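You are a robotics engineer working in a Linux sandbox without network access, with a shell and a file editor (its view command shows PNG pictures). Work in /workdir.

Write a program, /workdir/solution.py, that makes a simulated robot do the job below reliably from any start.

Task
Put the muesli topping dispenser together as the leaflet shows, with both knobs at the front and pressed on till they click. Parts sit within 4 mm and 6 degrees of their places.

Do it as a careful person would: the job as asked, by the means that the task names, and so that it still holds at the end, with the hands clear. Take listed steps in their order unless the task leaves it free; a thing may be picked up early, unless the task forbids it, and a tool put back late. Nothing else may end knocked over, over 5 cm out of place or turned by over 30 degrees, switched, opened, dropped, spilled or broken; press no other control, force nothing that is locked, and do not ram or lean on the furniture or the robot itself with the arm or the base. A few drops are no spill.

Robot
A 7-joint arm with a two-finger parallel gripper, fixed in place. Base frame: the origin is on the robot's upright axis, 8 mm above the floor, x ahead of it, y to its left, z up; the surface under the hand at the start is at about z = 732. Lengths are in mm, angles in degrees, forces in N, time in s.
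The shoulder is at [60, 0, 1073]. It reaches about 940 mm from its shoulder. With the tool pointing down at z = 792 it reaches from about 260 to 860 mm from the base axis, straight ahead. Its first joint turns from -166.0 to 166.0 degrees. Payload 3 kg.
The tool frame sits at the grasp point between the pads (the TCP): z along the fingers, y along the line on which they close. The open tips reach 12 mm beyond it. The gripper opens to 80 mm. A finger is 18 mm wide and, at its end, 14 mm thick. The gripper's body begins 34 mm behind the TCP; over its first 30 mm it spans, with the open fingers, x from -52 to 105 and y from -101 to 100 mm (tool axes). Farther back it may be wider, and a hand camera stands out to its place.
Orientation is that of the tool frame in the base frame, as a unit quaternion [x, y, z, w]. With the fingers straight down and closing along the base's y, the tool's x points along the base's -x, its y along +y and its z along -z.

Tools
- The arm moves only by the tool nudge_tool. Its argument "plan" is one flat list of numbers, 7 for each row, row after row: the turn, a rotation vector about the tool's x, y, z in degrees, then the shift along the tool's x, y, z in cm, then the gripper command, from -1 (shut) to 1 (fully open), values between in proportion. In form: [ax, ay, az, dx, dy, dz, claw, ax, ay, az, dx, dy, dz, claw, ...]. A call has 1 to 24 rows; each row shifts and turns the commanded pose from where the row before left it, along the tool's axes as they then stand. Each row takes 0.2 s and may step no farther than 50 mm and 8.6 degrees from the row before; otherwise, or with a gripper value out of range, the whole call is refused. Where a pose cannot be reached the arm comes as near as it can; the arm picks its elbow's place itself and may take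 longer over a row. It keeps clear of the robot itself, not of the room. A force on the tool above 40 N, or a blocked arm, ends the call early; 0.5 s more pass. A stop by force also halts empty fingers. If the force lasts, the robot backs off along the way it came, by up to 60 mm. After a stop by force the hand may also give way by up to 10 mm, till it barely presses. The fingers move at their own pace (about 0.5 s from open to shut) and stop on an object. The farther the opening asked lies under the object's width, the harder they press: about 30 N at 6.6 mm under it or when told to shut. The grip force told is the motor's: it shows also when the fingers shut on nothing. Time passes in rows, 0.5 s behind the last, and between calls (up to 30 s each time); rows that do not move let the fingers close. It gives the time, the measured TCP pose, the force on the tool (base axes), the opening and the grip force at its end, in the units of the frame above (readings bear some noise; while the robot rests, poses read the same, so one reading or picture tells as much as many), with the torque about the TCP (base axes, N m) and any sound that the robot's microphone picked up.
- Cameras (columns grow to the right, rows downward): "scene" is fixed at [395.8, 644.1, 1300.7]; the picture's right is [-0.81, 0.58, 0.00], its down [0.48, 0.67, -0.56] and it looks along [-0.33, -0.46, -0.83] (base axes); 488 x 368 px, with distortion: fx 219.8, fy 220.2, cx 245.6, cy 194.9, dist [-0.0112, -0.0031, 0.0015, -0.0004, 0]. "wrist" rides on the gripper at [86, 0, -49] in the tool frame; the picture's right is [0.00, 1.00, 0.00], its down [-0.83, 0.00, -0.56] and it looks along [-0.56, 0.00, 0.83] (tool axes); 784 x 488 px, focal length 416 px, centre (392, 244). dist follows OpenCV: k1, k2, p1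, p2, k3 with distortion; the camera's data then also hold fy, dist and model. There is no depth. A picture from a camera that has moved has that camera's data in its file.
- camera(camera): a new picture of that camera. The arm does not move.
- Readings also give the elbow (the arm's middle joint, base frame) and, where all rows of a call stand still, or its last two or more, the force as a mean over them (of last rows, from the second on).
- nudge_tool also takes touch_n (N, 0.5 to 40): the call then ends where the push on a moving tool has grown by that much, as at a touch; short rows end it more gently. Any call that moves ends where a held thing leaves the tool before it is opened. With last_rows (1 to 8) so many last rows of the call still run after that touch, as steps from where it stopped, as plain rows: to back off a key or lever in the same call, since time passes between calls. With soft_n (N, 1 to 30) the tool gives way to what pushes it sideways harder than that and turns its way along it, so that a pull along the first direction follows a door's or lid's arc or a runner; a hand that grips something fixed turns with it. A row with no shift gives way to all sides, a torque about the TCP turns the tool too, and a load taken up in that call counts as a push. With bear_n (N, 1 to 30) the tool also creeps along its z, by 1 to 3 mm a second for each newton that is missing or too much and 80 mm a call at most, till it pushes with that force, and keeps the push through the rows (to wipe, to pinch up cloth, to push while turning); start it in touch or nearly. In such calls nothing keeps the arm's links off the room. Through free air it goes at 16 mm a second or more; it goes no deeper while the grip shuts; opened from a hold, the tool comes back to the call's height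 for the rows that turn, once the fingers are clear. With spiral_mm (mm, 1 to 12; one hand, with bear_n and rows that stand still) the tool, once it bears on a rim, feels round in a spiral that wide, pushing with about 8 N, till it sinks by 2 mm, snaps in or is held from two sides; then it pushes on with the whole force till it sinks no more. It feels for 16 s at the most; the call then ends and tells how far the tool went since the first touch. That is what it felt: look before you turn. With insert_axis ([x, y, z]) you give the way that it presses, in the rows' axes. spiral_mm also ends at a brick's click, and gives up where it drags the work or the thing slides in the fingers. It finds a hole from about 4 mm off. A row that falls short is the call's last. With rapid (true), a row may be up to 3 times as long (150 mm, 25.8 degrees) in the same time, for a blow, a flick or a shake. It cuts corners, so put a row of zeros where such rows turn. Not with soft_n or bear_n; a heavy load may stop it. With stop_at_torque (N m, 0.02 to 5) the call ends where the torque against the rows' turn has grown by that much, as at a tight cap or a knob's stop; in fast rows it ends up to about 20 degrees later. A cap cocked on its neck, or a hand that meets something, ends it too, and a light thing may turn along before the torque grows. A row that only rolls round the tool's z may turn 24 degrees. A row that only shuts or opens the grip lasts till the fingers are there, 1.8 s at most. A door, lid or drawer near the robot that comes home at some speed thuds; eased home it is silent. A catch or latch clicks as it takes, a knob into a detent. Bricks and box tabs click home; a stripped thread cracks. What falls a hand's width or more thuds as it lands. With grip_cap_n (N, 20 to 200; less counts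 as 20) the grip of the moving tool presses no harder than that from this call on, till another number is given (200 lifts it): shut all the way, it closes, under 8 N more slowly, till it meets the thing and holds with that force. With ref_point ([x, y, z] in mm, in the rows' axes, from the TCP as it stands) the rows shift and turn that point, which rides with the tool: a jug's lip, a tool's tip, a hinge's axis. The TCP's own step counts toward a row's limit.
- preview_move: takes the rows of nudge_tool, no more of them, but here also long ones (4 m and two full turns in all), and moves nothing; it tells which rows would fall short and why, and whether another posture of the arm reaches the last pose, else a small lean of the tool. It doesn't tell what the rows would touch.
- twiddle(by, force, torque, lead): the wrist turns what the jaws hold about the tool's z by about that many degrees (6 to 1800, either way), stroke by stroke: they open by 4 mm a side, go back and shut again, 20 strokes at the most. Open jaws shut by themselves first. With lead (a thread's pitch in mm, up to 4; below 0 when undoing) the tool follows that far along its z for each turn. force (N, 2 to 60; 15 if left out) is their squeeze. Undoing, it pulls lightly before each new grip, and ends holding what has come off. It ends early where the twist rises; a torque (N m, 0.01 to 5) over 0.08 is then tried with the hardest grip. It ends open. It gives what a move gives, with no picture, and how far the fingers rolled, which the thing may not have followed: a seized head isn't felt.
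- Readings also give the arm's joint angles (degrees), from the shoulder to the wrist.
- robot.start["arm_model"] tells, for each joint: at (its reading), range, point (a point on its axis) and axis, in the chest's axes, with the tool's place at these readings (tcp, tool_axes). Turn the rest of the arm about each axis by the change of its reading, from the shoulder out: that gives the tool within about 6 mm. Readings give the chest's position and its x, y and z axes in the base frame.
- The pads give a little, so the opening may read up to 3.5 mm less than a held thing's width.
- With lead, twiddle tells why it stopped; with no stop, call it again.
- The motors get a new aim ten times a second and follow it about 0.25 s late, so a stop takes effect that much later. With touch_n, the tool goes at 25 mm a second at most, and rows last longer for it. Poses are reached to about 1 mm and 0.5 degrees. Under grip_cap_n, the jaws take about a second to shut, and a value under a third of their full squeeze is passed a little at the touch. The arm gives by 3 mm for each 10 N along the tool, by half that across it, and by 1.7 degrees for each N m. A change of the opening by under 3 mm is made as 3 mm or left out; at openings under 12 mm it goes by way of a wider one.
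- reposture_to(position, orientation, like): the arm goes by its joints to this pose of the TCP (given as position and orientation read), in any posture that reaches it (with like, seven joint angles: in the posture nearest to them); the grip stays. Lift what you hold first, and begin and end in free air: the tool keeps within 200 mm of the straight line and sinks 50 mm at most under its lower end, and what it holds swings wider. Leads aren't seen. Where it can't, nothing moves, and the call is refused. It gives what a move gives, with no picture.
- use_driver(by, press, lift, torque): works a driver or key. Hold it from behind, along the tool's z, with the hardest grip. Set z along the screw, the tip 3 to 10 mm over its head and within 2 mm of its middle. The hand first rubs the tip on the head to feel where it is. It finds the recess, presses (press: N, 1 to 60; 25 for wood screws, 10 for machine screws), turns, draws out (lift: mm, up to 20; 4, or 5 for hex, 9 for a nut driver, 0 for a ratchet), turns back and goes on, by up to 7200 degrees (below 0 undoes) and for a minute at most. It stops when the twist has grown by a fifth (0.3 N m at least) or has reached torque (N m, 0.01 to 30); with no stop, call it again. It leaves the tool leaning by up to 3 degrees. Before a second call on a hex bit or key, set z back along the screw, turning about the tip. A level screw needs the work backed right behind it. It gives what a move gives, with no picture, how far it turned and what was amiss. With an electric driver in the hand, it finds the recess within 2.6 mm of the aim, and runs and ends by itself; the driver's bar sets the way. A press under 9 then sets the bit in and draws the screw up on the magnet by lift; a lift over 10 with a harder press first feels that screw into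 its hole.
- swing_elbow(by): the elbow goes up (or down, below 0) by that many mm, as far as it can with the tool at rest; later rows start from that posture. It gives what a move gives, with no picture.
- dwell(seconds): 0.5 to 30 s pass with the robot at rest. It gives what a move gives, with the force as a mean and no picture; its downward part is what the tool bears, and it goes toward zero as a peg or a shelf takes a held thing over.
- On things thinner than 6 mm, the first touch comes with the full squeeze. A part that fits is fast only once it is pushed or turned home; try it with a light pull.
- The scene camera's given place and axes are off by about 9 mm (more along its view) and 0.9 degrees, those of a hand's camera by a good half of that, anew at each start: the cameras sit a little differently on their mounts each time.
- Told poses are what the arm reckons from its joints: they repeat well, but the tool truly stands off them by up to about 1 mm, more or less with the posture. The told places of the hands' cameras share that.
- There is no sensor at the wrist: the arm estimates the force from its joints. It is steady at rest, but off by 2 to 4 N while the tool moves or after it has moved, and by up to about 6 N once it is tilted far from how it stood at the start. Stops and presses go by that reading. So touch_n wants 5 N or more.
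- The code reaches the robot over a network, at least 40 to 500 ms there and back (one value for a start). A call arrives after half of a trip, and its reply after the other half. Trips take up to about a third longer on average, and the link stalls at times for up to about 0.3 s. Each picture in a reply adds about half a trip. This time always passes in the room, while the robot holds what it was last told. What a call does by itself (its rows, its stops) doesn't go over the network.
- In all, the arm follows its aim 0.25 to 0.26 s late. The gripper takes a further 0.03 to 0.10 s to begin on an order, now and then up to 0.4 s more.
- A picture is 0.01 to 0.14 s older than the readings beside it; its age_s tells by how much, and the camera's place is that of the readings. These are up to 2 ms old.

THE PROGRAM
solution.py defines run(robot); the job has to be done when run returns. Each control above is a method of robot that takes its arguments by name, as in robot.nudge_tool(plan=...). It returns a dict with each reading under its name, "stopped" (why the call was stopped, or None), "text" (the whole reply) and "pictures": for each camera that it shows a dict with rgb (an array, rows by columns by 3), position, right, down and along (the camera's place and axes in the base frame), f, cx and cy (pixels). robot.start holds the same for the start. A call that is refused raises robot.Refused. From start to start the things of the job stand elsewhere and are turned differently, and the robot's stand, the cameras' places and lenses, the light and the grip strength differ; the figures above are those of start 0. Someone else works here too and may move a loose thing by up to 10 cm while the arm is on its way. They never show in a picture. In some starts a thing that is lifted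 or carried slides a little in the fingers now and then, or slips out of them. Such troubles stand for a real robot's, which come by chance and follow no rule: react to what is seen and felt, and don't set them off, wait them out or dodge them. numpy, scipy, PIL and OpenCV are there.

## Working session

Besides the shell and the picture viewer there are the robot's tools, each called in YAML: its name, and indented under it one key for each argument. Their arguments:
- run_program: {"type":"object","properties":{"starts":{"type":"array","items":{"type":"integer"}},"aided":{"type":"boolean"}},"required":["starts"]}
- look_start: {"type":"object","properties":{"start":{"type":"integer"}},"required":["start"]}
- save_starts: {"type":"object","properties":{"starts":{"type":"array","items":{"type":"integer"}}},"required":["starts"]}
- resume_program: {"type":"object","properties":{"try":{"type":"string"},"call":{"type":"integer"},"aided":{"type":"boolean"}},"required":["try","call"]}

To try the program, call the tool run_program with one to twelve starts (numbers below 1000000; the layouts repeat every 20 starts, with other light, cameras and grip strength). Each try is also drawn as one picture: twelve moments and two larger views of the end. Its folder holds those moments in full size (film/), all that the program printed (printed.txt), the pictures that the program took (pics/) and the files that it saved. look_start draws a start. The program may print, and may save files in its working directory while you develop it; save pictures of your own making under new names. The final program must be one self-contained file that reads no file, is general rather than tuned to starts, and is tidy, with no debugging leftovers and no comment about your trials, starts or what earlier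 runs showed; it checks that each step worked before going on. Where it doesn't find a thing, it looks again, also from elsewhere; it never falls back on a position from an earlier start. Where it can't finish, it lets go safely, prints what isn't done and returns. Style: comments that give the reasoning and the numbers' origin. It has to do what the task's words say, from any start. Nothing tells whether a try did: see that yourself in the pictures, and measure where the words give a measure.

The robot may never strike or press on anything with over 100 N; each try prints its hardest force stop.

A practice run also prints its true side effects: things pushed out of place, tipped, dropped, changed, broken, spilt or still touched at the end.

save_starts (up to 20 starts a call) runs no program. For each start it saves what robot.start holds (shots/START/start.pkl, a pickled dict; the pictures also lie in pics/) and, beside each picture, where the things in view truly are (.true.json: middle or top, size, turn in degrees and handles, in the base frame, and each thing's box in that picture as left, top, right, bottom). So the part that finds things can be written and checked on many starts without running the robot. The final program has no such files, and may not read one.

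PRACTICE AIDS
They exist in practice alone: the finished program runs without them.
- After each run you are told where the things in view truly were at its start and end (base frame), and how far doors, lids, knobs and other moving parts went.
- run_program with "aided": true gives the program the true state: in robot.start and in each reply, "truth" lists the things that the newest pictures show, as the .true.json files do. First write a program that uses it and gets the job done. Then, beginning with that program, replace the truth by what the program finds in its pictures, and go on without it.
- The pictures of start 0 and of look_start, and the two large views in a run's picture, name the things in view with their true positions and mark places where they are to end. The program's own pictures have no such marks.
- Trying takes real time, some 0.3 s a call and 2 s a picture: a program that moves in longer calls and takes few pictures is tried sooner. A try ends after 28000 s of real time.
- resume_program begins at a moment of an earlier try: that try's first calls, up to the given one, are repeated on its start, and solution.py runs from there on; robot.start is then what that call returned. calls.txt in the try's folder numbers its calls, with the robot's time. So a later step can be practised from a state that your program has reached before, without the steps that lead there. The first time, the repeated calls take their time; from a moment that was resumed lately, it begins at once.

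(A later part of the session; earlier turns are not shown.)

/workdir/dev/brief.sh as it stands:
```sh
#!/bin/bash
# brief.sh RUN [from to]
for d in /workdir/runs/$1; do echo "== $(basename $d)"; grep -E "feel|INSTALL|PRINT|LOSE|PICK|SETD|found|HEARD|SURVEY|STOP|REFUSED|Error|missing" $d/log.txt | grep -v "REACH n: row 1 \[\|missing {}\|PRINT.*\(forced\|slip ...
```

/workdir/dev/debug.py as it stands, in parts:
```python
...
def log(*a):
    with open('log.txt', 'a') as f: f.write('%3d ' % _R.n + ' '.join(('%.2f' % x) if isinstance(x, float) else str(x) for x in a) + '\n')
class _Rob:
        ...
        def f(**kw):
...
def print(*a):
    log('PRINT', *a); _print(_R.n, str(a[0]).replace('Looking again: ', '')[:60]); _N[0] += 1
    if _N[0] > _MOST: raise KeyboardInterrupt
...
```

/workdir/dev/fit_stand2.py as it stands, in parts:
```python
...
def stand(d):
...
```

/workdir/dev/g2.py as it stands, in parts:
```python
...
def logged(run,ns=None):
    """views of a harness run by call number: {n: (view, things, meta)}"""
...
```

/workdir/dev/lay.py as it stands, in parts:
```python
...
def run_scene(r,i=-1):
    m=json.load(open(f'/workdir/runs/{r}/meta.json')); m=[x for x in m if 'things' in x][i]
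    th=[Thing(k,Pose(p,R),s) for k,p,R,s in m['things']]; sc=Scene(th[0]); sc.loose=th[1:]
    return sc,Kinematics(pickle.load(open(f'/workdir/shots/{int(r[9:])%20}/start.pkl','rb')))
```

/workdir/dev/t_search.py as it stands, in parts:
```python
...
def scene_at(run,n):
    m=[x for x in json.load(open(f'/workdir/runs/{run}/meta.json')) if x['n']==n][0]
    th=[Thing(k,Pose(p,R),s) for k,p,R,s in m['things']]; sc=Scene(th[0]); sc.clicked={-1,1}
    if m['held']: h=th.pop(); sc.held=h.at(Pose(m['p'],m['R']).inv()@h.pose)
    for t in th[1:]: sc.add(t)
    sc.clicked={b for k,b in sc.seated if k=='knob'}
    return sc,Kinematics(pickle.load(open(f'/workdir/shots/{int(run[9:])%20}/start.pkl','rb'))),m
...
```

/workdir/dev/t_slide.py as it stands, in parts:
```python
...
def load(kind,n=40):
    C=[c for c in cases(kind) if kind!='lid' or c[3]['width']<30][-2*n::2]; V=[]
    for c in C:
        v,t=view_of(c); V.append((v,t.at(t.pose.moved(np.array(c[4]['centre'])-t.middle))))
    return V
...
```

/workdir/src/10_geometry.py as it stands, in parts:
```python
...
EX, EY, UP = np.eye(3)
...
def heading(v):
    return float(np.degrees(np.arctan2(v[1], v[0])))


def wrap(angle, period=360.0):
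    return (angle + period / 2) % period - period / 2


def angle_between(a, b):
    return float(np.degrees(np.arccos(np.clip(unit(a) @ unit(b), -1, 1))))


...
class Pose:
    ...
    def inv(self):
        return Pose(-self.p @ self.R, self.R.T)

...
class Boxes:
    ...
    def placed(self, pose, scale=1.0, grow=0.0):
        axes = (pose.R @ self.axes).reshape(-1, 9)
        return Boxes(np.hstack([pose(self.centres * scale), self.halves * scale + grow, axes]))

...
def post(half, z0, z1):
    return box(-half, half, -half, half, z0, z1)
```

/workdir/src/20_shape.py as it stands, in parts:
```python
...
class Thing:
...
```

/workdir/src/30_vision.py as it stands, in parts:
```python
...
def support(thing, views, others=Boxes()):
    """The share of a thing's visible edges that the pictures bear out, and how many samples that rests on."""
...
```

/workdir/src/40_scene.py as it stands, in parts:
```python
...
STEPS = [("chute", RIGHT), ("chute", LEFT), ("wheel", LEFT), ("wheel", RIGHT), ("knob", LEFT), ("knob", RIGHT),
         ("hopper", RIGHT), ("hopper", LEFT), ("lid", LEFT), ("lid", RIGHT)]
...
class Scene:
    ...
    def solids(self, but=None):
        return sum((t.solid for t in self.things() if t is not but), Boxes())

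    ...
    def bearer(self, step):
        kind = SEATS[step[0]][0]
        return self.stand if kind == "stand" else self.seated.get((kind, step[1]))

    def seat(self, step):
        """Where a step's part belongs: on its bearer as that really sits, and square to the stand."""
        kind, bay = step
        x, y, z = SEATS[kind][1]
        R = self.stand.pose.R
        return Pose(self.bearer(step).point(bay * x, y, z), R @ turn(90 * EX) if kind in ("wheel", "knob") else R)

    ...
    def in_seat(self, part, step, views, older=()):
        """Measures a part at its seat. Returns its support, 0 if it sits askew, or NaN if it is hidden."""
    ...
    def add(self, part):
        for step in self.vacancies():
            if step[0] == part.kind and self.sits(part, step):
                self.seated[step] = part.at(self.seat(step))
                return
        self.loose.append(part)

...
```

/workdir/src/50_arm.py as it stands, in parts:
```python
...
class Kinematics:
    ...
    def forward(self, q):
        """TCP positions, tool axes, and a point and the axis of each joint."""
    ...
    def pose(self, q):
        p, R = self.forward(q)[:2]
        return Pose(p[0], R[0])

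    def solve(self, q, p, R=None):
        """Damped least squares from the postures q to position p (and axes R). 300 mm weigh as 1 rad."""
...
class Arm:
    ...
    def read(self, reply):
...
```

```bash
cd /workdir && dev/brief.sh 041_start8 470 900; dev/brief.sh 041_start13 440 900; dev/brief.sh 041_start5 420 720
```

```text
== 041_start8
 I470 thud
472 STOP FORCED lid [ 22.9  41.7 315.5]
487   missing {'lid': 1} bare 593
499   missing {'lid': 1} bare 593
513   missing {'lid': 1} bare 593
527   missing {'lid': 1} bare 593
542   missing {'lid': 1} bare 593
557   missing {'lid': 1} bare 593
571   missing {'lid': 1} bare 593
585   missing {'lid': 1} bare 593
597   missing {'lid': 1} bare 593
609   missing {'lid': 1} bare 593
623   missing {'lid': 1} bare 593 | 623 lid 0.0 [0.31] I635 [0.28]
663   found SEATED lid@[ 54.9   4.7 249.3] t0 y-54 0.64/53 err [ 62.2 -88.3   0.3]
671 LOSE lid@[ 53.4   5.9 249.4] t0 y-55 err [ 62.2 -86.3   0.2]
671 PRINT Looking again: something is not where it was.
684   missing {'lid': 1} bare 593
696   found SEATED lid@[ 54.9   4.7 249.1] t0 y-55 0.62/57 err [ 61.6 -88.4   0.5]
704 LOSE lid@[ 53.5   5.7 249.5] t0 y-55 err [ 61.6 -85.9   0.4]
704 PRINT Looking again: something is not where it was.
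717   missing {'lid': 1} bare 593
729   found SEATED lid@[ 55.    5.2 249.1] t0 y-55 0.66/49 err [ 62.3 -88.1  -0.2]
737 LOSE lid@[ 53.4   6.3 249.2] t0 y-55 err [ 62.1 -86.2  -0.1]
737 PRINT Looking again: something is not where it was.
750   missing {'lid': 1} bare 593
762   missing {'lid': 1} bare 593
776   missing {'lid': 1} bare 593
792   missing {'lid': 1} bare 593
805   missing {'lid': 1} bare 593
818   missing {'lid': 1} bare 593
830   missing {'lid': 1} bare 593
844   missing {'lid': 1} bare 593
856   missing {'lid': 1} bare 593
868   missing {'lid': 1} bare 593
882   missing {'lid': 1} bare 593
886 PRINT Not fitted: the right lid.
== 041_start13
 [0.84] I443
444 STOP nudge_tool stopped in row 4: the held thing left the tool; the commanded pose is now the measured one
445 STOP FORCED lid [227.2  68.1 139.2]
460   found loose lid@[227.7  69.2  19. ] t0 y-99 0.81/384 err [-0.  -0.4  1.4] | 460 lid 1.3 [0.76] I471 [0.40] | 485 lid 0.0 [0.62] I496
497 STOP nudge_tool stopped in row 8: the held thing left the tool; the commanded pose is now the measured one thud
512   found loose lid@[337.1  61.7  17. ] t140 y-120 0.84/325 err [ 1.1 -0.7 -1.6] | 512 lid 7.8 [0.12]
523 SETDOWN [2.70]
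548   found loose lid@[-228.8  -60.2   19.2] t143 y119 0.91/360 err [ 0.4 -0.3  0.6] | 548 lid 7.7 [-0.03]
561 SETDOWN [1.59]
587   found loose lid@[-232.7  -61.2   18.8] t143 y30 0.89/360 err [-0.2 -0.3  0.2] | 587 lid 7.7 [0.35]
598 SETDOWN [1.31]
622   found loose lid@[-230.5  -62.    18.6] t143 y30 0.90/360 err [-0.2  0.6 -0. ] | 622 lid 7.7 [-0.15]
633 SETDOWN [2.39]
657   found loose lid@[-231.4  -61.6   19.9] t142 y30 0.90/360 err [ 0.3 -0.6  1.3] | 657 lid 7.7 [0.25]
668 SETDOWN [0.97]
692   found loose lid@[-230.9  -61.6   19.7] t142 y30 0.89/360 err [-0.8 -0.1  1.1] | 692 lid 7.7 [0.13]
705 SETDOWN [-0.12]
731   found loose lid@[-230.8  -61.4   18.3] t143 y120 0.89/360 err [ 0.4 -0.2 -0.3] | 731 lid 7.7 [-1.44]
742 SETDOWN [1.23]
770   found loose lid@[-231.   -59.4   19. ] t143 y30 0.88/360 err [ 0.4 -0.2  0.4] | 770 lid 7.7 [0.67]
781 SETDOWN [1.44]
805   found loose lid@[-229.   -59.4   17.8] t143 y120 0.89/360 err [ 0.2  0.8 -0.8] | 805 lid 7.7 [0.04]
816 SETDOWN [1.59]
840   found loose lid@[-229.7  -58.9   18.9] t142 y120 0.89/360 err [0.8 0.5 0.3] | 840 lid 7.7 [0.56]
853 SETDOWN touch [5.12]
866 PRINT Not fitted: the right lid.
== 041_start5
 [-0.05] I422 thud
424 STOP FORCED lid [ 68.9  61.9 296.1]
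439   found loose lid@[244.5 141.9  28.2] t64 y-94 0.57/217 err [  52.3 -104.6    2.1] | 439 lid 0.0
446 LOSE lid@[244.5 141.9  28.2] t64 y-94 err [  52.3 -104.6    2.1]
446 PRINT Looking again: something has been moved.
460   missing {'lid': 1} bare 537
474   missing {'lid': 1} bare 537
486   missing {'lid': 1} bare 537
500   missing {'lid': 1} bare 537
513   missing {'lid': 1} bare 537
526   missing {'lid': 1} bare 537
538   missing {'lid': 1} bare 537
552   missing {'lid': 1} bare 537
564   missing {'lid': 1} bare 537
578   missing {'lid': 1} bare 537
592   missing {'lid': 1} bare 537 | 592 lid 0.0 [0.38] I604 [0.26]
632   found SEATED lid@[ 51.5   4.5 233. ] t0 y-41 0.68/80 err [ 76.2 -68.    0.3]
640 LOSE lid@[ 51.    4.9 234.2] t0 y-40 err [ 76.  -67.5   1.2]
640 PRINT Looking again: something is not where it was.
653   missing {'lid': 1} bare 537
665   found SEATED lid@[ 51.4   5.  233. ] t0 y-41 0.73/81 err [ 76.7 -67.5  -0.1]
673 LOSE lid@[ 51.1   5.2 234. ] t0 y-41 err [ 76.2 -67.1   1. ]
673 PRINT Looking again: something is not where it was.
686   missing {'lid': 1} bare 537
698   found SEATED lid@[ 51.2   4.7 233.1] t0 y-41 0.71/81 err [ 75.9 -67.9   0.3]
706 LOSE lid@[ 51.1   5.2 233.9] t0 y-40 err [ 76.2 -66.8   1. ]
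706 PRINT Looking again: something is not where it was.
719   missing {'lid': 1} bare 537
```

```bash
cd /workdir && dev/brief.sh 041_start10 45 300; cat dev/show.py dev/t_why.py
```

```text
== 041_start10

 50 LOSE chute@[-324.4  -91.    38.1] t0 y27 err [-29.7  64.4   0.2]
 50 PRINT Looking again: something has been moved.
 64   found loose chute@[-255.8 -113.1   38.8] t0 y28 0.83/503 err [ 0.5 -1.2  0.9] | 64 chute 0.0 [0.23] I77
 79 STOP FORCED chute [-177.1  -50.6  211.6]
 86 LOSE chute@[-222.4  -15.6   38.8] t0 y150 err [ -8.1 -13.8   0.9]
 94   found loose chute@[-225.3   -0.7   38.5] t0 y-34 0.84/555 err [ 1.5 -1.5  0.4]
 94   found loose chute@[-168.6 -126.3   36.9] t77 y-21 0.77/502 err [ 1.1 -1.1 -0.1] | 94 chute 9.2 [-0.87] I105 [-0.17] | 129 hopper 0.0 [-0.54]
147 SETDOWN thud,
151 STOP FORCED hopper [-344.  -132.2  197.6]
166   missing {'hopper': 1} bare 253 | 166 chute 0.7 [0.48] I177 [-0.36] | 195 wheel 0.0 [-0.39] I208 thud
210 STOP FORCED wheel [281.5 -80.1 210.4]
225   found SEATED hopper@[ 50.8   5.1 167.3] t0 y-48 0.53/149 err [ 162.5 -250.9  109.2]
225   found loose wheel@[308.2 -78.5  42.8] t0 y30 0.67/445 err [-0.1 -1.1  0.6] | 225 wheel 0.0 [-0.33] I236
244 STOP REACH n: row 14 (row 14: joint 5 at its end (1 is at the shoulder); short by 6.0 mm and 0.0 degrees) 
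244 PRINT Looking again: out of reach. I245
246 STOP REACH n: row 2 (row 2: joint 5 at its end (1 is at the shoulder); short by 5.0 mm and 0.0 degrees) [-
246 PRINT Looking again: out of reach. I247
248 STOP REACH n: row 2 (row 2: joint 5 at its end (1 is at the shoulder); short by 5.0 mm and 0.0 degrees) [-
248 PRINT Looking again: out of reach. I249
250 STOP REACH n: row 2 (row 2: joint 5 at its end (1 is at the shoulder); short by 3.0 mm and 0.0 degrees) [-
250 PRINT Looking again: out of reach. I251
252 STOP REACH n: row 2 (row 2: joint 5 at its end (1 is at the shoulder); short by 4.0 mm and 1.0 degrees) [-
252 PRINT Looking again: out of reach. I253
259 PRINT Looking again: something is not where it was.
261 STOP REACH n: row 7 (row 7: joint 5 at its end (1 is at the shoulder); short by 13.0 mm and 0.0 degrees) [
261 PRINT Looking again: out of reach. I283
291 STOP REACH n: row 14 (row 14: joint 5 at its end (1 is at the shoulder); short by 5.0 mm and 0.0 degrees) 
291 PRINT Looking again: out of reach.
exec(open('/workdir/dev/g2.py').read())
# show.py run n[:kind] ...
A=[a.split(':') for a in sys.argv[2:]]; L=logged(sys.argv[1],[int(a[0]) for a in A]); items=[]
for a in A:
    v,th,m=L[int(a[0])]
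    if len(a)>1:
        c=th[-1] if a[1]=='held' else min([t for t in th if t.kind==a[1]],key=lambda t:np.linalg.norm(t.middle-v.tool((0,0,60))))
        items.append((v,[c],sum([t.solid for t in th if t is not c],Boxes())))
    else: items.append((v,[],Boxes()))
draw(items,'/tmp/a.png',min(3,len(items)),(520,340))
import sys; B=sys.argv[1:]; sys.argv=['x']
exec(open('/workdir/dev/mc.py').read()); s=open('/workdir/dev/t_search.py').read(); exec(s[s.index('def scene_at'):s.index("if __name__")])
sc,kin,m=scene_at(B[0],int(B[1])); I=sc.stand.pose.inv()
if len(B)>2: 
    k=[t for t in sc.loose if t.kind=='knob' and I(t.middle)[0]>200]; sc.forget(k[0]); sc.seated['knob',-1]=k[0].at(sc.seat(('knob',-1)))
for t in sc.loose: print(loc(sc,t),(I.R@t.pose.R[:,2]*10).round(),end='; ')
print(list(sc.seated), I(kin.shoulder)); why(Fake(sc,kin))
```

```bash
cd /workdir && grep -n "SURVEY" runs/041_start8/log.txt | sed -n 8,22p; grep "SURVEY" runs/041_start5/log.txt | sed -n 6,18p; ls runs/041_start8/film; awk '$1>=548 && $1<=660' runs/041_start13/log.txt | cut -c1-170 | grep -v "follow\|green"
```

```text
351:487 SURVEY [ -0. -70.   0.]
361:499 SURVEY [280. -70.   0.]
364:513 SURVEY [-280.  -70.    0.]
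366:527 SURVEY [520. -70.   0.]
368:542 SURVEY [-520.  -70.    0.]
370:557 SURVEY [  0. 170.   0.]
381:571 SURVEY [280. 170.   0.]
384:585 SURVEY [-280.  170.    0.]
386:597 SURVEY [520. 170.   0.]
388:609 SURVEY [-520.  170.    0.]
420:650 SURVEY [ -0. -70.   0.]
444:672 SURVEY [ 53.4   5.9 249.4]
455:684 SURVEY [  0. -70.   0.]
479:705 SURVEY [ 53.5   5.7 249.5]
490:717 SURVEY [  0. -70.   0.]
426 SURVEY [ 68.8  61.8 285.4]
447 SURVEY [244.5 141.9  28.2]
460 SURVEY [  0. -70.   0.]
474 SURVEY [280. -70.   0.]
486 SURVEY [-280.  -70.    0.]
500 SURVEY [520. -70.   0.]
513 SURVEY [-520.  -70.    0.]
526 SURVEY [  0. 170.   0.]
538 SURVEY [280. 170.   0.]
552 SURVEY [-280.  170.    0.]
564 SURVEY [520. 170.   0.]
578 SURVEY [-520.  170.    0.]
619 SURVEY [ -0. -70.   0.]
00_0s.png
01_59s.png
02_97s.png
03_191s.png
04_300s.png
05_413s.png
06_642s.png
07_860s.png
08_1058s.png
09_1402s.png
10_1676s.png
11_2065s.png
548   found loose lid@[-228.8  -60.2   19.2] t143 y119 0.91/360 err [ 0.4 -0.3  0.6]
548   missing {} bare 421
548 PICK lid@[-228.8  -60.2   19.2] t143 y119 cost 7.7 [0.  0.  5.7] tilt 43 wy -1
559   feel short -0.03 [ 0.5  0.1 -0. ] F [-1.6  0.6  1.4]
560   closed 53.20 of 53.19
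560   forearm 68 planned 106 [-29.5   6.6  32.3  -0.9 -22.8   3.8  16.3]
561 SETDOWN
563     held lid [ 0.2 -0.1  0.1] [ 0.1 -0.1  0.3] 0.77/40 w 53.20 err [-0.1 -0.6 -1.4]
567     held lid [ 0.4 -0.1 -0.1] [ 0.2 -0.1  0.5] 0.75/40 w 53.20 err [ 0.1 -0.6 -0.2]
569   feel short 1.59 [0.2 0.9 1.6] F [ 1.2 -0.2  2.8]
572 SURVEY [-231.5  -60.8   18.5]
587   found loose lid@[-232.7  -61.2   18.8] t143 y30 0.89/360 err [-0.2 -0.3  0.2]
587   missing {} bare 421
587 PICK lid@[-232.7  -61.2   18.8] t143 y30 cost 7.7 [0.  0.  5.7] tilt 43 wy -0
596   feel short 0.35 [-1.   0.4  0.3] F [ 0.5 -0.8  1.2]
597   closed 53.20 of 53.19
597   forearm 72 planned 103 [-29.9   6.8  32.8  -1.1 -23.2   4.2  16.4]
598 SETDOWN
600     held lid [-0.6 -0.1 -0.2] [0.  0.1 0.5] 0.75/38 w 53.20 err [ 0.1  0.1 -1.6]
604     held lid [-1.7 -0.2  0. ] [0.  5.2 0.6] 0.75/55 w 53.20 err [ 0.1 -0.4 -2.7]
606   feel short 1.31 [-0.2 -0.1  1.3] F [0.3 0.1 3.6]
609 SURVEY [-229.9  -62.    16.6]
622   found loose lid@[-230.5  -62.    18.6] t143 y30 0.90/360 err [-0.2  0.6 -0. ]
622   missing {} bare 421
622 PICK lid@[-230.5  -62.    18.6] t143 y30 cost 7.7 [0.  0.  5.7] tilt 43 wy -0
631   feel short -0.15 [-0.2  0.3 -0.2] F [-1.6  0.  -0.1]
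632   closed 53.20 of 53.19
632   forearm 68 planned 103 [-30.5   7.1  33.5  -1.  -23.7   4.2  16.9]
633 SETDOWN
635     held lid [ 1.2 -0.2 -0.8] [-0.1 -3.   0.6] 0.83/39 w 53.20 err [ 0.2 -0.2  0.2]
639     held lid [ 3.3  0.1 -2.2] [-0.2 -6.1  0.7] 0.89/39 w 53.20 err [-0.1  0.3  3. ]
641   feel short 2.39 [-0.1  0.4  2.4] F [-1.  -0.6  6.5]
644 SURVEY [-231.4  -60.6   21.8]
657   found loose lid@[-231.4  -61.6   19.9] t142 y30 0.90/360 err [ 0.3 -0.6  1.3]
657   missing {} bare 421
657 PICK lid@[-231.4  -61.6   19.9] t142 y30 cost 7.7 [0.  0.  5.7] tilt 42 wy -0
```

View /workdir/runs/041_start8/film.png

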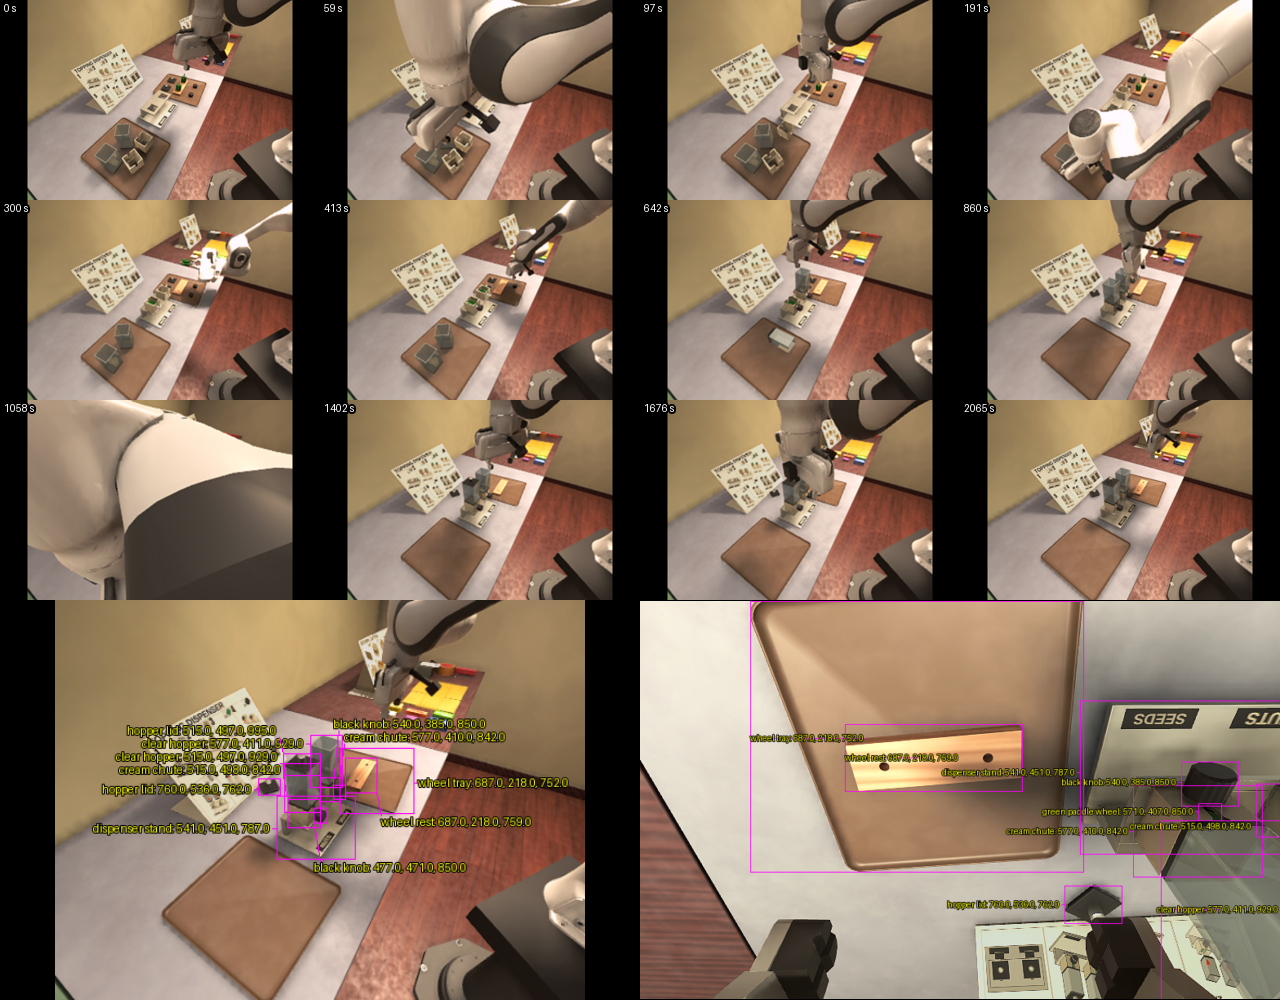

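```bash
cd /workdir && awk '$1>=195 && $1<=292' runs/041_start10/log.txt | grep "repost\|REACH\|level" | sed 's/(1 is at the shoulder)//' | cut -c1-230; python3 - <<'EOF'
import sys; sys.argv=['x']
exec(open('/workdir/dev/lay.py').read())
np.set_printoptions(precision=0,suppress=True)
L=json.load(open('dev/layouts.json'))
for k in range(20):
    r=L[str(k)]; m=json.load(open(f'runs/{r}/meta.json')); sc,kin=run_scene(r)
    T=[t for x in m for t in x['truth'] if 'leaflet' in t['name']][:1]
    for t in T: print(k,sc.stand.pose.inv()(t['centre']),t['size'],round(wrap(t['yaw']-heading(sc.stand.pose.R[:,0]),180)),'sh',sc.stand.pose.inv()(kin.shoulder))
EOF
```

```text
243   reposture [-61.4  48.8  66.1 124.9 120.8  38.9  -2.1]
243   level way 3
244 STOP REACH n: row 14 (row 14: joint 5 at its end ; short by 6.0 mm and 0.0 degrees) [-66.2  25.   95.1 144.7 163.8  47.9 -14.6] [ 532.8  313.6 1047.3]
245   level way 3
246 STOP REACH n: row 2 (row 2: joint 5 at its end ; short by 5.0 mm and 0.0 degrees) [-66.5  23.4  95.6 144.8 164.   48.4 -13.1] [ 532.3  314.4 1047.1]
247   level way 3
248 STOP REACH n: row 2 (row 2: joint 5 at its end ; short by 5.0 mm and 0.0 degrees) [-66.7  23.5  96.  144.9 164.2  48.3 -13.3] [ 531.4  314.9 1048.1]
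249   level way 3
250 STOP REACH n: row 2 (row 2: joint 5 at its end ; short by 3.0 mm and 0.0 degrees) [-66.4  23.5  95.6 144.9 163.5  48.2 -13. ] [ 530.9  315.8 1046.9]
251   level way 3
252 STOP REACH n: row 2 (row 2: joint 5 at its end ; short by 4.0 mm and 1.0 degrees) [-66.3  24.5  95.6 144.7 163.6  47.8 -13.9] [ 530.7  316.4 1047.8]
253   level way 3
260   level way 3
261 STOP REACH n: row 7 (row 7: joint 5 at its end ; short by 13.0 mm and 0.0 degrees) [-62.5  26.7  91.5 145.3 164.   49.4 -16.7] [ 527.5  318.4 1035. ]
262   level way 1
271   reposture [ 10.9  21.8   0.5 106.1  -0.3  52.1 -31. ]
290   reposture [-61.5  48.8  66.1 124.9 120.4  39.1  -1.9]
290   level way 3
291 STOP REACH n: row 14 (row 14: joint 5 at its end ; short by 5.0 mm and 0.0 degrees) [-66.6  23.8  95.6 144.6 163.4  47.9 -13. ] [ 532.9  314.6 1048.6]
0 [  3. 348. 133.] [420.0, 193.0, 265.0] 9 sh [  64. -568.  341.]
1 [-24. 334. 128.] [408.0, 187.0, 258.0] 3 sh [  60. -508.  337.]
2 [-11. 320. 123.] [391.0, 179.0, 247.0] 0 sh [  34. -652.  327.]
3 [ 49. 368. 126.] [399.0, 183.0, 252.0] -2 sh [ -36. -590.  333.]
4 [-23. 341. 131.] [417.0, 191.0, 264.0] 0 sh [  14. -610.  334.]
5 [-21. 355. 127.] [403.0, 185.0, 255.0] -22 sh [ -72. -540.  337.]
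6 [ -5. 318. 130.] [414.0, 190.0, 262.0] -4 sh [ -61. -564.  325.]
7 [-73. 358. 129.] [405.0, 186.0, 256.0] 14 sh [  74. -582.  343.]
8 [ 21. 355. 126.] [398.0, 182.0, 251.0] 4 sh [  91. -653.  327.]
9 [ 51. 356. 131.] [414.0, 190.0, 262.0] 8 sh [ -59. -574.  330.]
10 [-72. 307. 126.] [401.0, 184.0, 253.0] -1 sh [ -75. -629.  335.]
11 [ 56. 351. 128.] [405.0, 186.0, 256.0] 9 sh [ 126. -650.  324.]
12 [ 11. 337. 126.] [397.0, 182.0, 251.0] -2 sh [ -11. -533.  341.]
13 [ 30. 363. 125.] [395.0, 181.0, 249.0] -4 sh [  50. -456.  340.]
14 [ 16. 287. 131.] [415.0, 190.0, 262.0] -2 sh [  74. -595.  329.]
15 [ 34. 310. 123.] [389.0, 178.0, 245.0] 4 sh [ -60. -654.  328.]
16 [-72. 339. 129.] [410.0, 188.0, 259.0] 11 sh [ -53. -679.  324.]
17 [-35. 313. 130.] [412.0, 189.0, 260.0] -1 sh [ -17. -524.  328.]
18 [-77. 335. 123.] [391.0, 179.0, 247.0] 17 sh [  34. -517.  323.]
19 [ -3. 351. 131.] [416.0, 191.0, 263.0] -14 sh [  45. -537.  331.]
```

```bash
cd /workdir && python3 - <<'EOF'
import glob,re,json,sys
sys.argv=['x']
exec(open('/workdir/dev/lay.py').read())
n=0
for d in sorted(glob.glob('runs/0[234]*')):
    try: L=open(d+'/log.txt').read().split('\n')
    except: continue
    n+=sum('INSTALL' in l for l in L)
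    for i,l in enumerate(L):
        if 'has slipped out' in l and not any('FORCED' in x for x in L[max(0,i-6):i]):
            s=[x for x in L[i:i+8] if 'SURVEY' in x][:1]; f=[x for x in L[i:i+60] if ' found ' in x or 'missing' in x][:1]; st=[x for x in L[i-5:i] if 'STOP' in x][:1]
            print(d[5:],l.split('the ')[1].split()[0],s and s[0][11:],f and f[0][12:62],st and st[0][28:38])
print(n)
EOF
```

```text
021_start3 lid [362.2  68.4  45.9] loose lid@[363.   67.5  11.7] t178 y33 0.88/91 err in row 4: 
021_start33 lid [358.3  96.4 151.1] loose lid@[325.4  70.4  12.6] t179 y76 0.89/91 err in row 5: 
021_start5 hopper [-363.2   62.   206.2] loose hopper@[-385.9  152.7   39.8] t92 y-1 0.56/4 in row 4: 
023_start33 wheel [  -0.  -101.4  265.2] loose wheel@[ 22.7 -95.7  37.4] t0 y36 0.67/430 er in row 12:
027_start1 lid [214.   73.3 186.5] SEATED lid@[ 54.2   5.9 249.3] t1 y-47 0.50/155 er in row 6: 
027_start33 wheel [  9.9 -93.9 261.8] loose wheel@[  47.8 -170.6   14.9] t91 y-100 0.68/ in row 17:
027_start33 wheel [326.1 -25.4  77.8] loose wheel@[328.  -26.7  47.6] t0 y28 0.69/424 er in row 4: 
027_start33 wheel [327.  -26.8  76. ] loose wheel@[327.7 -27.1  47.9] t0 y28 0.68/426 er in row 4: 
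027_start5 wheel [344.7 -20.1  84.9] loose wheel@[346.5  39.4  21.1] t92 y146 0.68/383  in row 1: 
032_start33 chute [-230.3  -59.   137.1] loose chute@[-214.8  -77.4   37.7] t0 y27 0.82/489 in row 4: 
032_start33 knob [-40.5 -65.2  94.6] g {'knob': 1} bare 526 in row 4: 
037_start15 knob [   0.7 -104.3  103. ] loose knob@[ -99.5 -153.3   14.7] t89 y92 0.69/301 in row 12:
038_start18 lid [329.3  87.2 199.2] loose lid@[342.7 100.   17.5] t1 y156 0.73/397 err in row 7: 
038_start2 chute [-212.8   14.5  195.3] loose chute@[-259.   -26.4   31. ] t90 y-16 0.75/4 in row 13:
039_start13 wheel [384.2 -25.5  58.5] loose wheel@[386.4 -43.   18.2] t93 y-20 0.64/390  in row 1: 
039_start2 knob [ 252.5 -116.8   45. ] loose knob@[ 248.7 -123.    15.4] t2 y6 0.76/295 e []
039_start2 lid [] [] in row 6: 
039_start7 chute [-256.4  -82.1  183.6] loose chute@[-251.2  -87.6   42. ] t0 y139 0.79/53 in row 5: 
039_start7 wheel [354.8  65.4  53. ] loose wheel@[352.3  73.2  22.3] t90 y145 0.59/384  []
041_start13 lid [325.9  68.7 235.5] loose lid@[337.1  61.7  17. ] t140 y-120 0.84/325  in row 8: 
487
```

```bash
cd /workdir && python3 - <<'EOF'
import sys; sys.argv=['x']
exec(open('/workdir/dev/lay.py').read())
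np.set_printoptions(precision=0,suppress=True)
sc,kin=run_scene('041_start10')
for q in ([-61.4,48.8,66.1,124.9,120.8,38.9,-2.1],[-66.2,25.,95.1,144.7,163.8,47.9,-14.6]):
  q=np.array(q); T=kin.pose(q)
  for d in (0,10,20,30,40):
    r=kin.solve(q+[0,d,0,0,-d,0,0],T.p,T.R)[0][0]; P,A=(x[0] for x in kin.forward(r)[2:]); print(r,'tilt %.0f'%angle_between(A[5],-UP),'elbow z %.0f'%P[3,2])
EOF
grep -h "  level \[" runs/0{37,38,39,40,41}*/log.txt | awk '{for(i=1;i<=NF;i++){if($i=="margin")m=$(i+1); if($i=="alpha")a=$(i+1)}; print m,a}' | sort -n | uniq -c | head -20 | tr '\n' ';';  grep -h "  level \[" runs/0{39,40,41}*/log.txt | head -12; grep -h "level way" runs/0{39,40,41}*/log.txt | awk '{print $4}' | sort | uniq -c
```

```text
[-61.  49.  66. 125. 121.  39.  -2.] tilt 88 elbow z 1256
[-64.  54.  69. 124. 120.  35.  -5.] tilt 85 elbow z 1236
[-66.  60.  73. 123. 119.  30.  -9.] tilt 81 elbow z 1209
[-68.  67.  76. 122. 118.  24. -14.] tilt 76 elbow z 1177
[-70.  76.  80. 121. 118.  17. -20.] tilt 70 elbow z 1136
[-66.  25.  95. 145. 164.  48. -15.] tilt 76 elbow z 1363
[-65.  29.  94. 144. 162.  47. -18.] tilt 73 elbow z 1353
[-65.  33.  93. 144. 162.  46. -23.] tilt 69 elbow z 1340
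[-64.  37.  92. 144. 162.  45. -27.] tilt 65 elbow z 1328
[-64.  41.  92. 144. 162.  44. -30.] tilt 61 elbow z 1314
      1 3 28;      1 4 29;      1 4 41;      1 5 28;      1 5 36;      1 5 39;      1 6 23;      1 6 36;      1 7 24;      1 7 25;      1 7 35;      1 7 40;      1 7 42;      1 7 44;      1 8 30;      1 8 41;      1 8 49;      1 8 59;      1 9 27;      1 9 48;474   level [-94.9  65.   46.4 159.8 134.3  75.4 -56. ] margin 14 alpha 39 clr 9
565   level [-74.8  68.9  45.4 161.7 146.1  92.9 -56.5] margin 12 alpha 33 clr 7
184   level [ -8.4  75.4  59.1 131.5 157.3  71.1 -56.9] margin 7 alpha 35 clr 2
396   level [ -7.9  73.7  58.9 132.  159.   71.1 -54.4] margin 5 alpha 36 clr 6
482   level [-18.6  68.7  57.5 132.4 151.7  63.1 -46.5] margin 12 alpha 44 clr 15
220   level [-30.7  79.7  56.9 141.7 154.4  81.1 -64.3] margin 10 alpha 29 clr 4
289   level [-29.   64.2  53.8 133.8 150.5  65.5 -42.2] margin 14 alpha 49 clr 23
328   level [-37.   62.1  53.  129.4 141.6  57.1 -32.7] margin 22 alpha 57 clr 28
424   level [-32.5  68.9  55.4 134.  148.4  64.1 -45.3] margin 16 alpha 45 clr 12
151   level [-39.2  70.7  54.2 148.3 141.2  66.4 -53.8] margin 23 alpha 39 clr 7
188   level [-49.3  68.3  56.  142.4 132.4  54.3 -41.7] margin 31 alpha 49 clr 20
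591   level [-38.6  70.6  53.5 148.3 140.5  67.7 -50.9] margin 24 alpha 39 clr 4
     68 1
      8 3
```

```bash
cd /workdir && cat > dev/t_seats.py <<'EOF'
import sys; B=sys.argv[1:]; sys.argv=['x']
exec(open('/workdir/dev/lay.py').read()); s=open('/workdir/dev/t_search.py').read(); exec(s[s.index('def scene_at'):s.index("if __name__")])
import re
for d in sorted(sum((glob.glob('/workdir/runs/'+b) for b in B),[])):
    run=d.split('/')[-1]; M=json.load(open(d+'/meta.json')); N=[x['n'] for x in M]; seen=set()
    for l in open(d+'/log.txt'):
        if 'SURVEY' in l:
            n=int(l.split()[0]); c=np.array(re.findall(r'-?[\d.]+',l.split('[')[1]),float)
            if np.hypot(*c[:2])>330 or n<50: continue
            ns=[k for k in N if k>n][:3]
            if len(ns)<3: continue
            L=logged(run,ns); V=[L[k][0] for k in ns]; sc,kin,m=scene_at(run,ns[-1]); out=[]
            key=(len(sc.seated),tuple((c[:2]/100).round()))
            if key in seen: continue
            seen.add(key)
            for step in STEPS:
                if not sc.bearer(step) or any(sc.bearer(s2) is sc.seated.get(step) and s2[0] in('hopper','lid','knob') for s2 in sc.seated): continue
                was=sc.seated.pop(step,None); part=Thing(step[0],sc.seat(step),sc.stand.scale); a=sc.in_seat(part,step,V)
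                sh,cnt=support(part,V,sc.solids()+post(40,-5,.45*part.shape.height).placed(part.pose,part.scale))
                if was: sc.seated[step]=was
                if was or a>.35: out.append('%s%s %.2f %.2f/%.2f'%('+' if was else '-',step[0][0],a,sh,cnt/len(part.shape.edges)))
            print(run,n,c[:2].round(),' | '.join(out))
EOF
python3 dev/t_seats.py '03[79]*' '04*' '032_start33' '027_start1'
```

```text
027_start1 343 [214.  73.] +k 0.63 0.57/0.35 | +k 0.62 0.58/1.31 | +h 0.83 0.81/0.54 | +h nan 0.44/0.02 | -l 0.42 0.09/0.33
027_start1 392 [54.  7.] +k 0.63 0.61/1.67 | +k 0.63 0.60/1.67 | +h 0.75 0.73/0.83 | +h 0.79 0.76/0.32 | -l 0.89 0.70/0.14
032_start33 56 [-230.  -59.] 
032_start33 230 [-40. -65.] +c 0.77 0.81/1.28 | +c 0.76 0.78/1.42 | +w 0.97 0.42/0.60 | +w 0.99 0.39/0.61
032_start33 250 [0. 0.] +c 0.74 0.77/1.43 | +c 0.77 0.79/1.41 | +w 0.99 0.48/0.67 | +w 0.99 0.40/0.71
032_start33 262 [280.   0.] +c 0.71 0.76/1.02 | +c 0.61 0.60/0.13 | +w nan 0.00/0.00 | +w 1.00 0.44/0.45
032_start33 274 [-280.    0.] +c nan 0.72/0.02 | +c 0.77 0.81/0.91 | +w 1.00 0.53/0.33 | +w nan 0.00/0.00 | -h 0.38 0.10/0.22
032_start33 317 [   0. -220.] +c 0.71 0.76/1.28 | +c 0.74 0.76/1.38 | +w 0.98 0.41/0.56 | +w 0.99 0.43/0.63
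037_start15 184 [ 219. -101.] +c 0.81 0.84/1.02 | +c 0.74 0.81/0.30 | +w nan 0.24/0.18 | +w 0.97 0.31/0.45
037_start15 267 [   1. -104.] +c 0.83 0.84/1.33 | +c 0.83 0.85/1.26 | +w 0.96 0.40/0.55 | +k 0.75 0.74/1.73 | -h 0.42 0.04/0.03 | -h 0.36 0.04/0.05
037_start15 297 [-100. -153.] +c 0.71 0.74/0.73 | +c 0.76 0.79/0.93 | +w 0.90 0.36/0.34 | +k 0.77 0.74/1.73 | -h 0.37 0.02/0.01
039_start13 59 [-196.  -37.] 
039_start13 139 [239. -41.] +c 0.85 0.87/1.18 | +c 0.83 0.83/0.48 | -h 0.37 0.02/0.17
039_start13 154 [  0. -70.] +c 0.75 0.78/1.54 | +c 0.80 0.80/1.57 | -h 0.37 0.12/0.38
039_start13 166 [280. -70.] +c 0.74 0.76/0.79 | +c 0.75 0.81/0.23 | -h 0.43 0.00/0.05
039_start13 225 [271. -24.] +c 0.79 0.80/1.21 | +c 0.77 0.76/0.22
039_start13 508 [126. -71.] +c 0.77 0.81/1.32 | +c 0.79 0.79/1.15 | +w 0.95 0.49/0.44 | +w 0.99 0.35/0.61 | -h 0.38 0.10/0.18
039_start13 571 [114. -23.] +c 0.78 0.79/1.40 | +c 0.80 0.81/1.19 | +w 0.99 0.35/0.67 | +k 0.65 0.61/1.69 | -h 0.35 0.07/0.31
039_start13 617 [  0. -70.] +c 0.81 0.84/1.41 | +c 0.79 0.80/1.40 | +w 0.99 0.38/0.62 | +k 0.69 0.66/1.73
039_start2 59 [-248.  -40.] 
039_start2 143 [271. -17.] +c 0.77 0.80/1.28 | +c 0.79 0.79/0.36 | -h 0.38 0.09/0.17
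039_start2 210 [ 252. -117.] +c 0.78 0.79/0.87 | +c 0.70 0.74/0.29 | +w nan 0.25/0.18 | -h 0.55 0.12/0.03
039_start2 250 [-233. -108.] +c 0.75 0.79/0.36 | +c 0.78 0.81/1.00 | +w 0.97 0.30/0.45
039_start2 334 [ 63. -88.] +c 0.82 0.85/1.42 | +c 0.79 0.80/1.08 | +w 0.89 0.43/0.47 | +w 0.97 0.41/0.56
039_start2 433 [ 270. -134.] +c 0.77 0.78/0.57 | +c 0.75 0.82/0.26 | +w 0.96 0.39/0.34 | +k 0.54 0.50/0.58 | -h 0.56 0.02/0.01
039_start2 509 [ 9. 47.] +c 0.74 0.77/1.36 | +c 0.75 0.74/1.39 | +k 0.65 0.63/1.64 | +k 0.66 0.63/1.64
039_start2 575 [-254.  -37.] +c 0.73 0.76/1.22 | +k 0.64 0.61/1.73 | +k 0.65 0.59/0.58 | +h 0.81 0.73/0.02
039_start2 669 [257.  78.] +k nan 0.00/0.00 | +k 0.69 0.68/1.06 | +h 0.81 0.78/0.37 | +h nan 0.00/0.00
039_start3 57 [-21.   9.] 
039_start3 70 [  0. -70.] 
039_start3 82 [280. -70.] 
039_start3 94 [-280.  -70.] 
039_start3 138 [ -0. 170.] 
039_start3 150 [280. 170.] 
039_start3 164 [-280.  170.] 
039_start3 231 [ -0. -70.] +c 0.80 0.82/1.54
039_start3 244 [280. -70.] +c 0.77 0.78/1.07 | -h 0.46 0.07/0.09
039_start3 256 [-280.  -70.] +c 0.75 0.81/0.40
039_start3 298 [ -0. 170.] +c 0.80 0.81/1.15
039_start3 310 [280. 170.] +c 0.80 0.74/0.11
039_start3 322 [-280.  170.] +c nan 0.00/0.00
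039_start7 57 [-233.  -73.] 
039_start7 84 [-256.  -82.] 
039_start7 170 [204. -20.] +c 0.74 0.75/1.38 | +c 0.66 0.67/0.53 | -h 0.37 0.00/0.01
039_start7 240 [220. 127.] +c 0.73 0.73/0.90 | +c nan 0.59/0.05 | +w nan 0.00/0.00
040_start10 59 [-230.  -42.] 
040_start10 158 [-235. -102.] +c 0.71 0.79/0.05
040_start10 362 [ 44. -96.] +c 0.82 0.87/1.41 | +c 0.78 0.80/1.17 | +w 0.91 0.37/0.47 | +w 0.93 0.30/0.56 | -h 0.35 0.09/0.27
040_start10 430 [ 59. -14.] +c 0.83 0.86/1.43 | +c 0.77 0.78/1.43 | +w 0.98 0.33/0.69 | +k 0.69 0.65/1.72
040_start10 541 [280. 111.] +c 0.71 0.76/0.55 | +c nan 0.00/0.00 | +w 1.00 0.42/0.19 | +k nan 0.00/0.00 | -h 0.38 0.03/0.03
040_start13 59 [-87.   3.] 
040_start13 156 [328. -26.] +c 0.80 0.79/0.36
040_start5 57 [27. 32.] 
040_start5 220 [ 22. -99.] +c 0.74 0.78/1.42 | +c 0.75 0.77/1.28 | +w 0.96 0.35/0.54 | +w 0.94 0.37/0.56 | -h 0.37 0.15/0.13
040_start5 251 [280. -70.] +c 0.76 0.77/0.88 | +c 0.67 0.72/0.08 | +w nan 0.00/0.00 | +w 0.95 0.32/0.49 | -h 0.53 0.01/0.05
040_start5 269 [ 80. -64.] +c 0.78 0.81/1.41 | +c 0.77 0.77/1.34 | +w 0.95 0.33/0.58 | +w 0.96 0.34/0.60
040_start5 310 [-280.  -70.] +c 0.77 0.80/0.43 | +c 0.76 0.79/0.89 | +w 0.98 0.35/0.52 | +w nan 0.40/0.18 | -h 0.47 0.02/0.06
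040_start5 350 [ -0. 170.] +c 0.69 0.72/1.00 | +c 0.71 0.70/1.04 | +w 1.00 0.29/0.60 | +w 0.99 0.35/0.56
040_start5 362 [280. 170.] +c 0.76 0.69/0.09 | +c nan 0.00/0.00 | +w nan 0.00/0.00 | +w nan 0.00/0.00
040_start5 376 [-280.  170.] +c nan 0.00/0.00 | +c 0.77 0.81/0.11 | +w nan 0.00/0.00 | +w nan 0.00/0.00
040_start5 596 [  0. -70.] +c 0.77 0.80/1.41 | +c 0.76 0.78/1.39 | +w 0.98 0.37/0.60 | +k 0.67 0.65/1.73
040_start5 615 [280. -70.] +c 0.71 0.71/0.91 | +c 0.78 0.83/0.11 | +w 0.97 0.30/0.49 | +k nan 0.00/0.00 | -h 0.50 0.15/0.06
040_start5 627 [-280.  -70.] +c 0.74 0.80/0.39 | +c 0.73 0.76/0.85 | +w nan 0.31/0.18 | +k 0.63 0.62/1.73 | -h 0.44 0.02/0.05
040_start5 667 [ -0. 170.] +c 0.73 0.73/0.99 | +c 0.70 0.69/1.05 | +w 1.00 0.32/0.56 | +k 0.54 0.52/0.39
040_start5 679 [280. 170.] +c nan 0.37/0.08 | +c nan 0.00/0.00 | +w nan 0.00/0.00 | +k nan 0.00/0.00
040_start5 691 [-280.  170.] +c nan 0.00/0.00 | +c 0.83 0.80/0.11 | +w nan 0.00/0.00 | +k nan 0.00/0.00
040_start8 57 [-146.  -19.] 
040_start8 319 [-99.  44.] +c 0.78 0.80/1.43 | +c 0.76 0.77/1.29 | +k 0.64 0.60/1.61 | +k 0.62 0.60/1.62
040_start8 380 [-214.  -57.] +c 0.77 0.80/1.17 | +k 0.64 0.59/1.73 | +k 0.60 0.56/0.90 | +h 0.84 0.48/0.01
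040_start8 437 [-194.   -6.] +c 0.76 0.79/1.40 | +k 0.63 0.59/1.69 | +k 0.58 0.54/1.09 | +h 0.80 0.72/0.09
041_start10 81 [-177.  -51.] 
041_start10 212 [282. -80.] +c 0.77 0.79/1.05 | +c 0.70 0.77/0.26 | -h 0.52 0.04/0.08
041_start10 260 [49.  4.] +c 0.81 0.82/1.53 | +h 0.32 0.22/0.27
041_start13 61 [-87.   3.] 
041_start13 118 [-233.  -40.] +c 0.83 0.84/0.36
041_start13 155 [-220. -133.] +c 0.75 0.82/0.42
041_start13 447 [227.  68.] +k 0.72 0.60/0.02 | +k 0.66 0.66/0.58 | +h 0.80 0.79/0.33 | +h nan 0.00/0.00 | -l 0.41 0.10/0.21
041_start13 535 [-230.  -61.] +k 0.67 0.65/1.73 | +k 0.61 0.61/0.85 | +h 0.78 0.20/0.01 | +l 0.84 0.76/0.14
041_start5 59 [27. 32.] 
041_start5 138 [249. -71.] +c 0.79 0.79/1.20 | +c 0.72 0.76/0.35
041_start5 426 [69. 62.] +k 0.60 0.57/1.50 | +k 0.60 0.57/1.50 | +h 0.75 0.75/0.76 | +h 0.76 0.76/0.65 | -l 0.45 0.10/0.28 | -l 0.36 0.15/0.53
041_start5 447 [244. 142.] +k nan 0.00/0.00 | +k 0.63 0.63/0.44 | +h 0.74 0.57/0.08 | +h nan 0.00/0.00
041_start5 460 [  0. -70.] +k 0.64 0.61/1.73 | +k 0.61 0.59/1.73 | +h 0.74 0.77/0.22 | +h 0.72 0.72/0.30
041_start5 474 [280. -70.] +k nan 0.00/0.00 | +k 0.64 0.63/1.41 | +h 0.82 0.69/0.08 | +h nan 0.00/0.00
041_start5 486 [-280.  -70.] +k 0.61 0.60/1.73 | +k 0.52 0.50/0.58 | +h nan 0.00/0.00 | +h 0.77 0.70/0.06
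041_start5 526 [  0. 170.] +k 0.54 0.53/0.47 | +k 0.54 0.49/0.30 | +h 0.79 0.77/0.57 | +h 0.78 0.77/0.55
041_start5 538 [280. 170.] +k nan 0.00/0.00 | +k nan 0.00/0.00 | +h nan 0.00/0.00 | +h nan 0.00/0.00
041_start5 552 [-280.  170.] +k nan 0.00/0.00 | +k nan 0.00/0.00 | +h nan 0.00/0.00 | +h nan 0.00/0.00
041_start5 619 [ -0. -70.] +k 0.63 0.61/1.73 | +k 0.60 0.58/1.73 | +h 0.76 0.78/0.38 | +l 0.75 0.58/0.17 | -l 0.69 0.18/0.02
041_start5 641 [51.  5.] +k 0.64 0.62/1.66 | +k 0.63 0.61/1.67 | +h 0.80 0.80/0.83 | +l 0.80 0.74/0.40
041_start5 775 [51.  6.] +w nan 0.13/0.10 | +k 0.64 0.62/1.66 | -k 0.64 0.61/1.67 | +h 0.81 0.80/0.83 | +l 0.83 0.78/0.37 | -l 0.38 0.09/0.53
041_start8 57 [-146.  -19.] 
041_start8 353 [-99.  44.] +c 0.79 0.81/1.43 | +c 0.78 0.80/1.29 | +k 0.65 0.61/1.61 | +k 0.61 0.60/1.62
041_start8 416 [-209.  -29.] +c 0.77 0.81/1.28 | +k 0.65 0.62/1.71 | +k 0.55 0.56/0.96 | +h 0.81 0.73/0.05
041_start8 474 [23. 41.] +k 0.61 0.59/1.63 | +k 0.64 0.63/1.66 | +h 0.81 0.78/0.76 | +h 0.82 0.81/0.55 | -l 0.38 0.11/0.27
041_start8 487 [ -0. -70.] +k 0.65 0.64/1.73 | +k 0.65 0.62/1.73 | +h 0.77 0.67/0.19 | +h 0.78 0.68/0.18
041_start8 499 [280. -70.] +k 0.67 0.62/0.58 | +k 0.65 0.67/1.73 | +h 0.76 0.68/0.04 | +h nan 0.00/0.00
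041_start8 513 [-280.  -70.] +k 0.65 0.62/1.73 | +k 0.58 0.55/0.22 | +h nan 0.24/0.00 | +h 0.81 0.74/0.09
041_start8 557 [  0. 170.] +k 0.59 0.52/0.30 | +k 0.60 0.59/0.53 | +h 0.80 0.81/0.69 | +h 0.83 0.84/0.75 | -l 0.41 0.07/0.49
041_start8 571 [280. 170.] +k nan 0.00/0.00 | +k 0.74 0.65/0.09 | +h 0.81 0.51/0.02 | +h nan 0.00/0.00
041_start8 585 [-280.  170.] +k 0.68 0.65/0.43 | +k nan 0.00/0.00 | +h nan 0.00/0.00 | +h 0.81 0.72/0.17
041_start8 650 [ -0. -70.] +k 0.63 0.61/1.73 | +k 0.64 0.61/1.73 | +h 0.76 0.74/0.33 | +l 0.85 0.00/0.00 | -l 0.67 0.43/0.03
041_start8 672 [53.  6.] +k 0.60 0.59/1.66 | +k 0.61 0.58/1.67 | +h 0.75 0.71/0.83 | +l 0.84 0.74/0.11
041_start8 762 [280. -70.] +k 0.60 0.58/0.58 | +k 0.59 0.60/1.73 | +h 0.75 0.64/0.10 | +l nan 0.00/0.00
041_start8 776 [-280.  -70.] +k 0.64 0.60/1.73 | +k 0.54 0.50/0.38 | +h nan 0.35/0.01 | +l nan 0.00/0.00
041_start8 818 [ -0. 170.] +k 0.65 0.63/0.83 | +k 0.59 0.57/1.18 | +h 0.80 0.82/0.84 | +l 0.85 0.82/0.53 | -l 0.43 0.08/0.53
041_start8 830 [280. 170.] +k nan 0.00/0.00 | +k 0.61 0.49/0.39 | +h 0.74 0.45/0.04 | +l nan 0.00/0.00
041_start8 844 [-280.  170.] +k 0.64 0.61/0.53 | +k nan 0.00/0.00 | +h nan 0.00/0.00 | +l 0.95 0.00/0.00
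```

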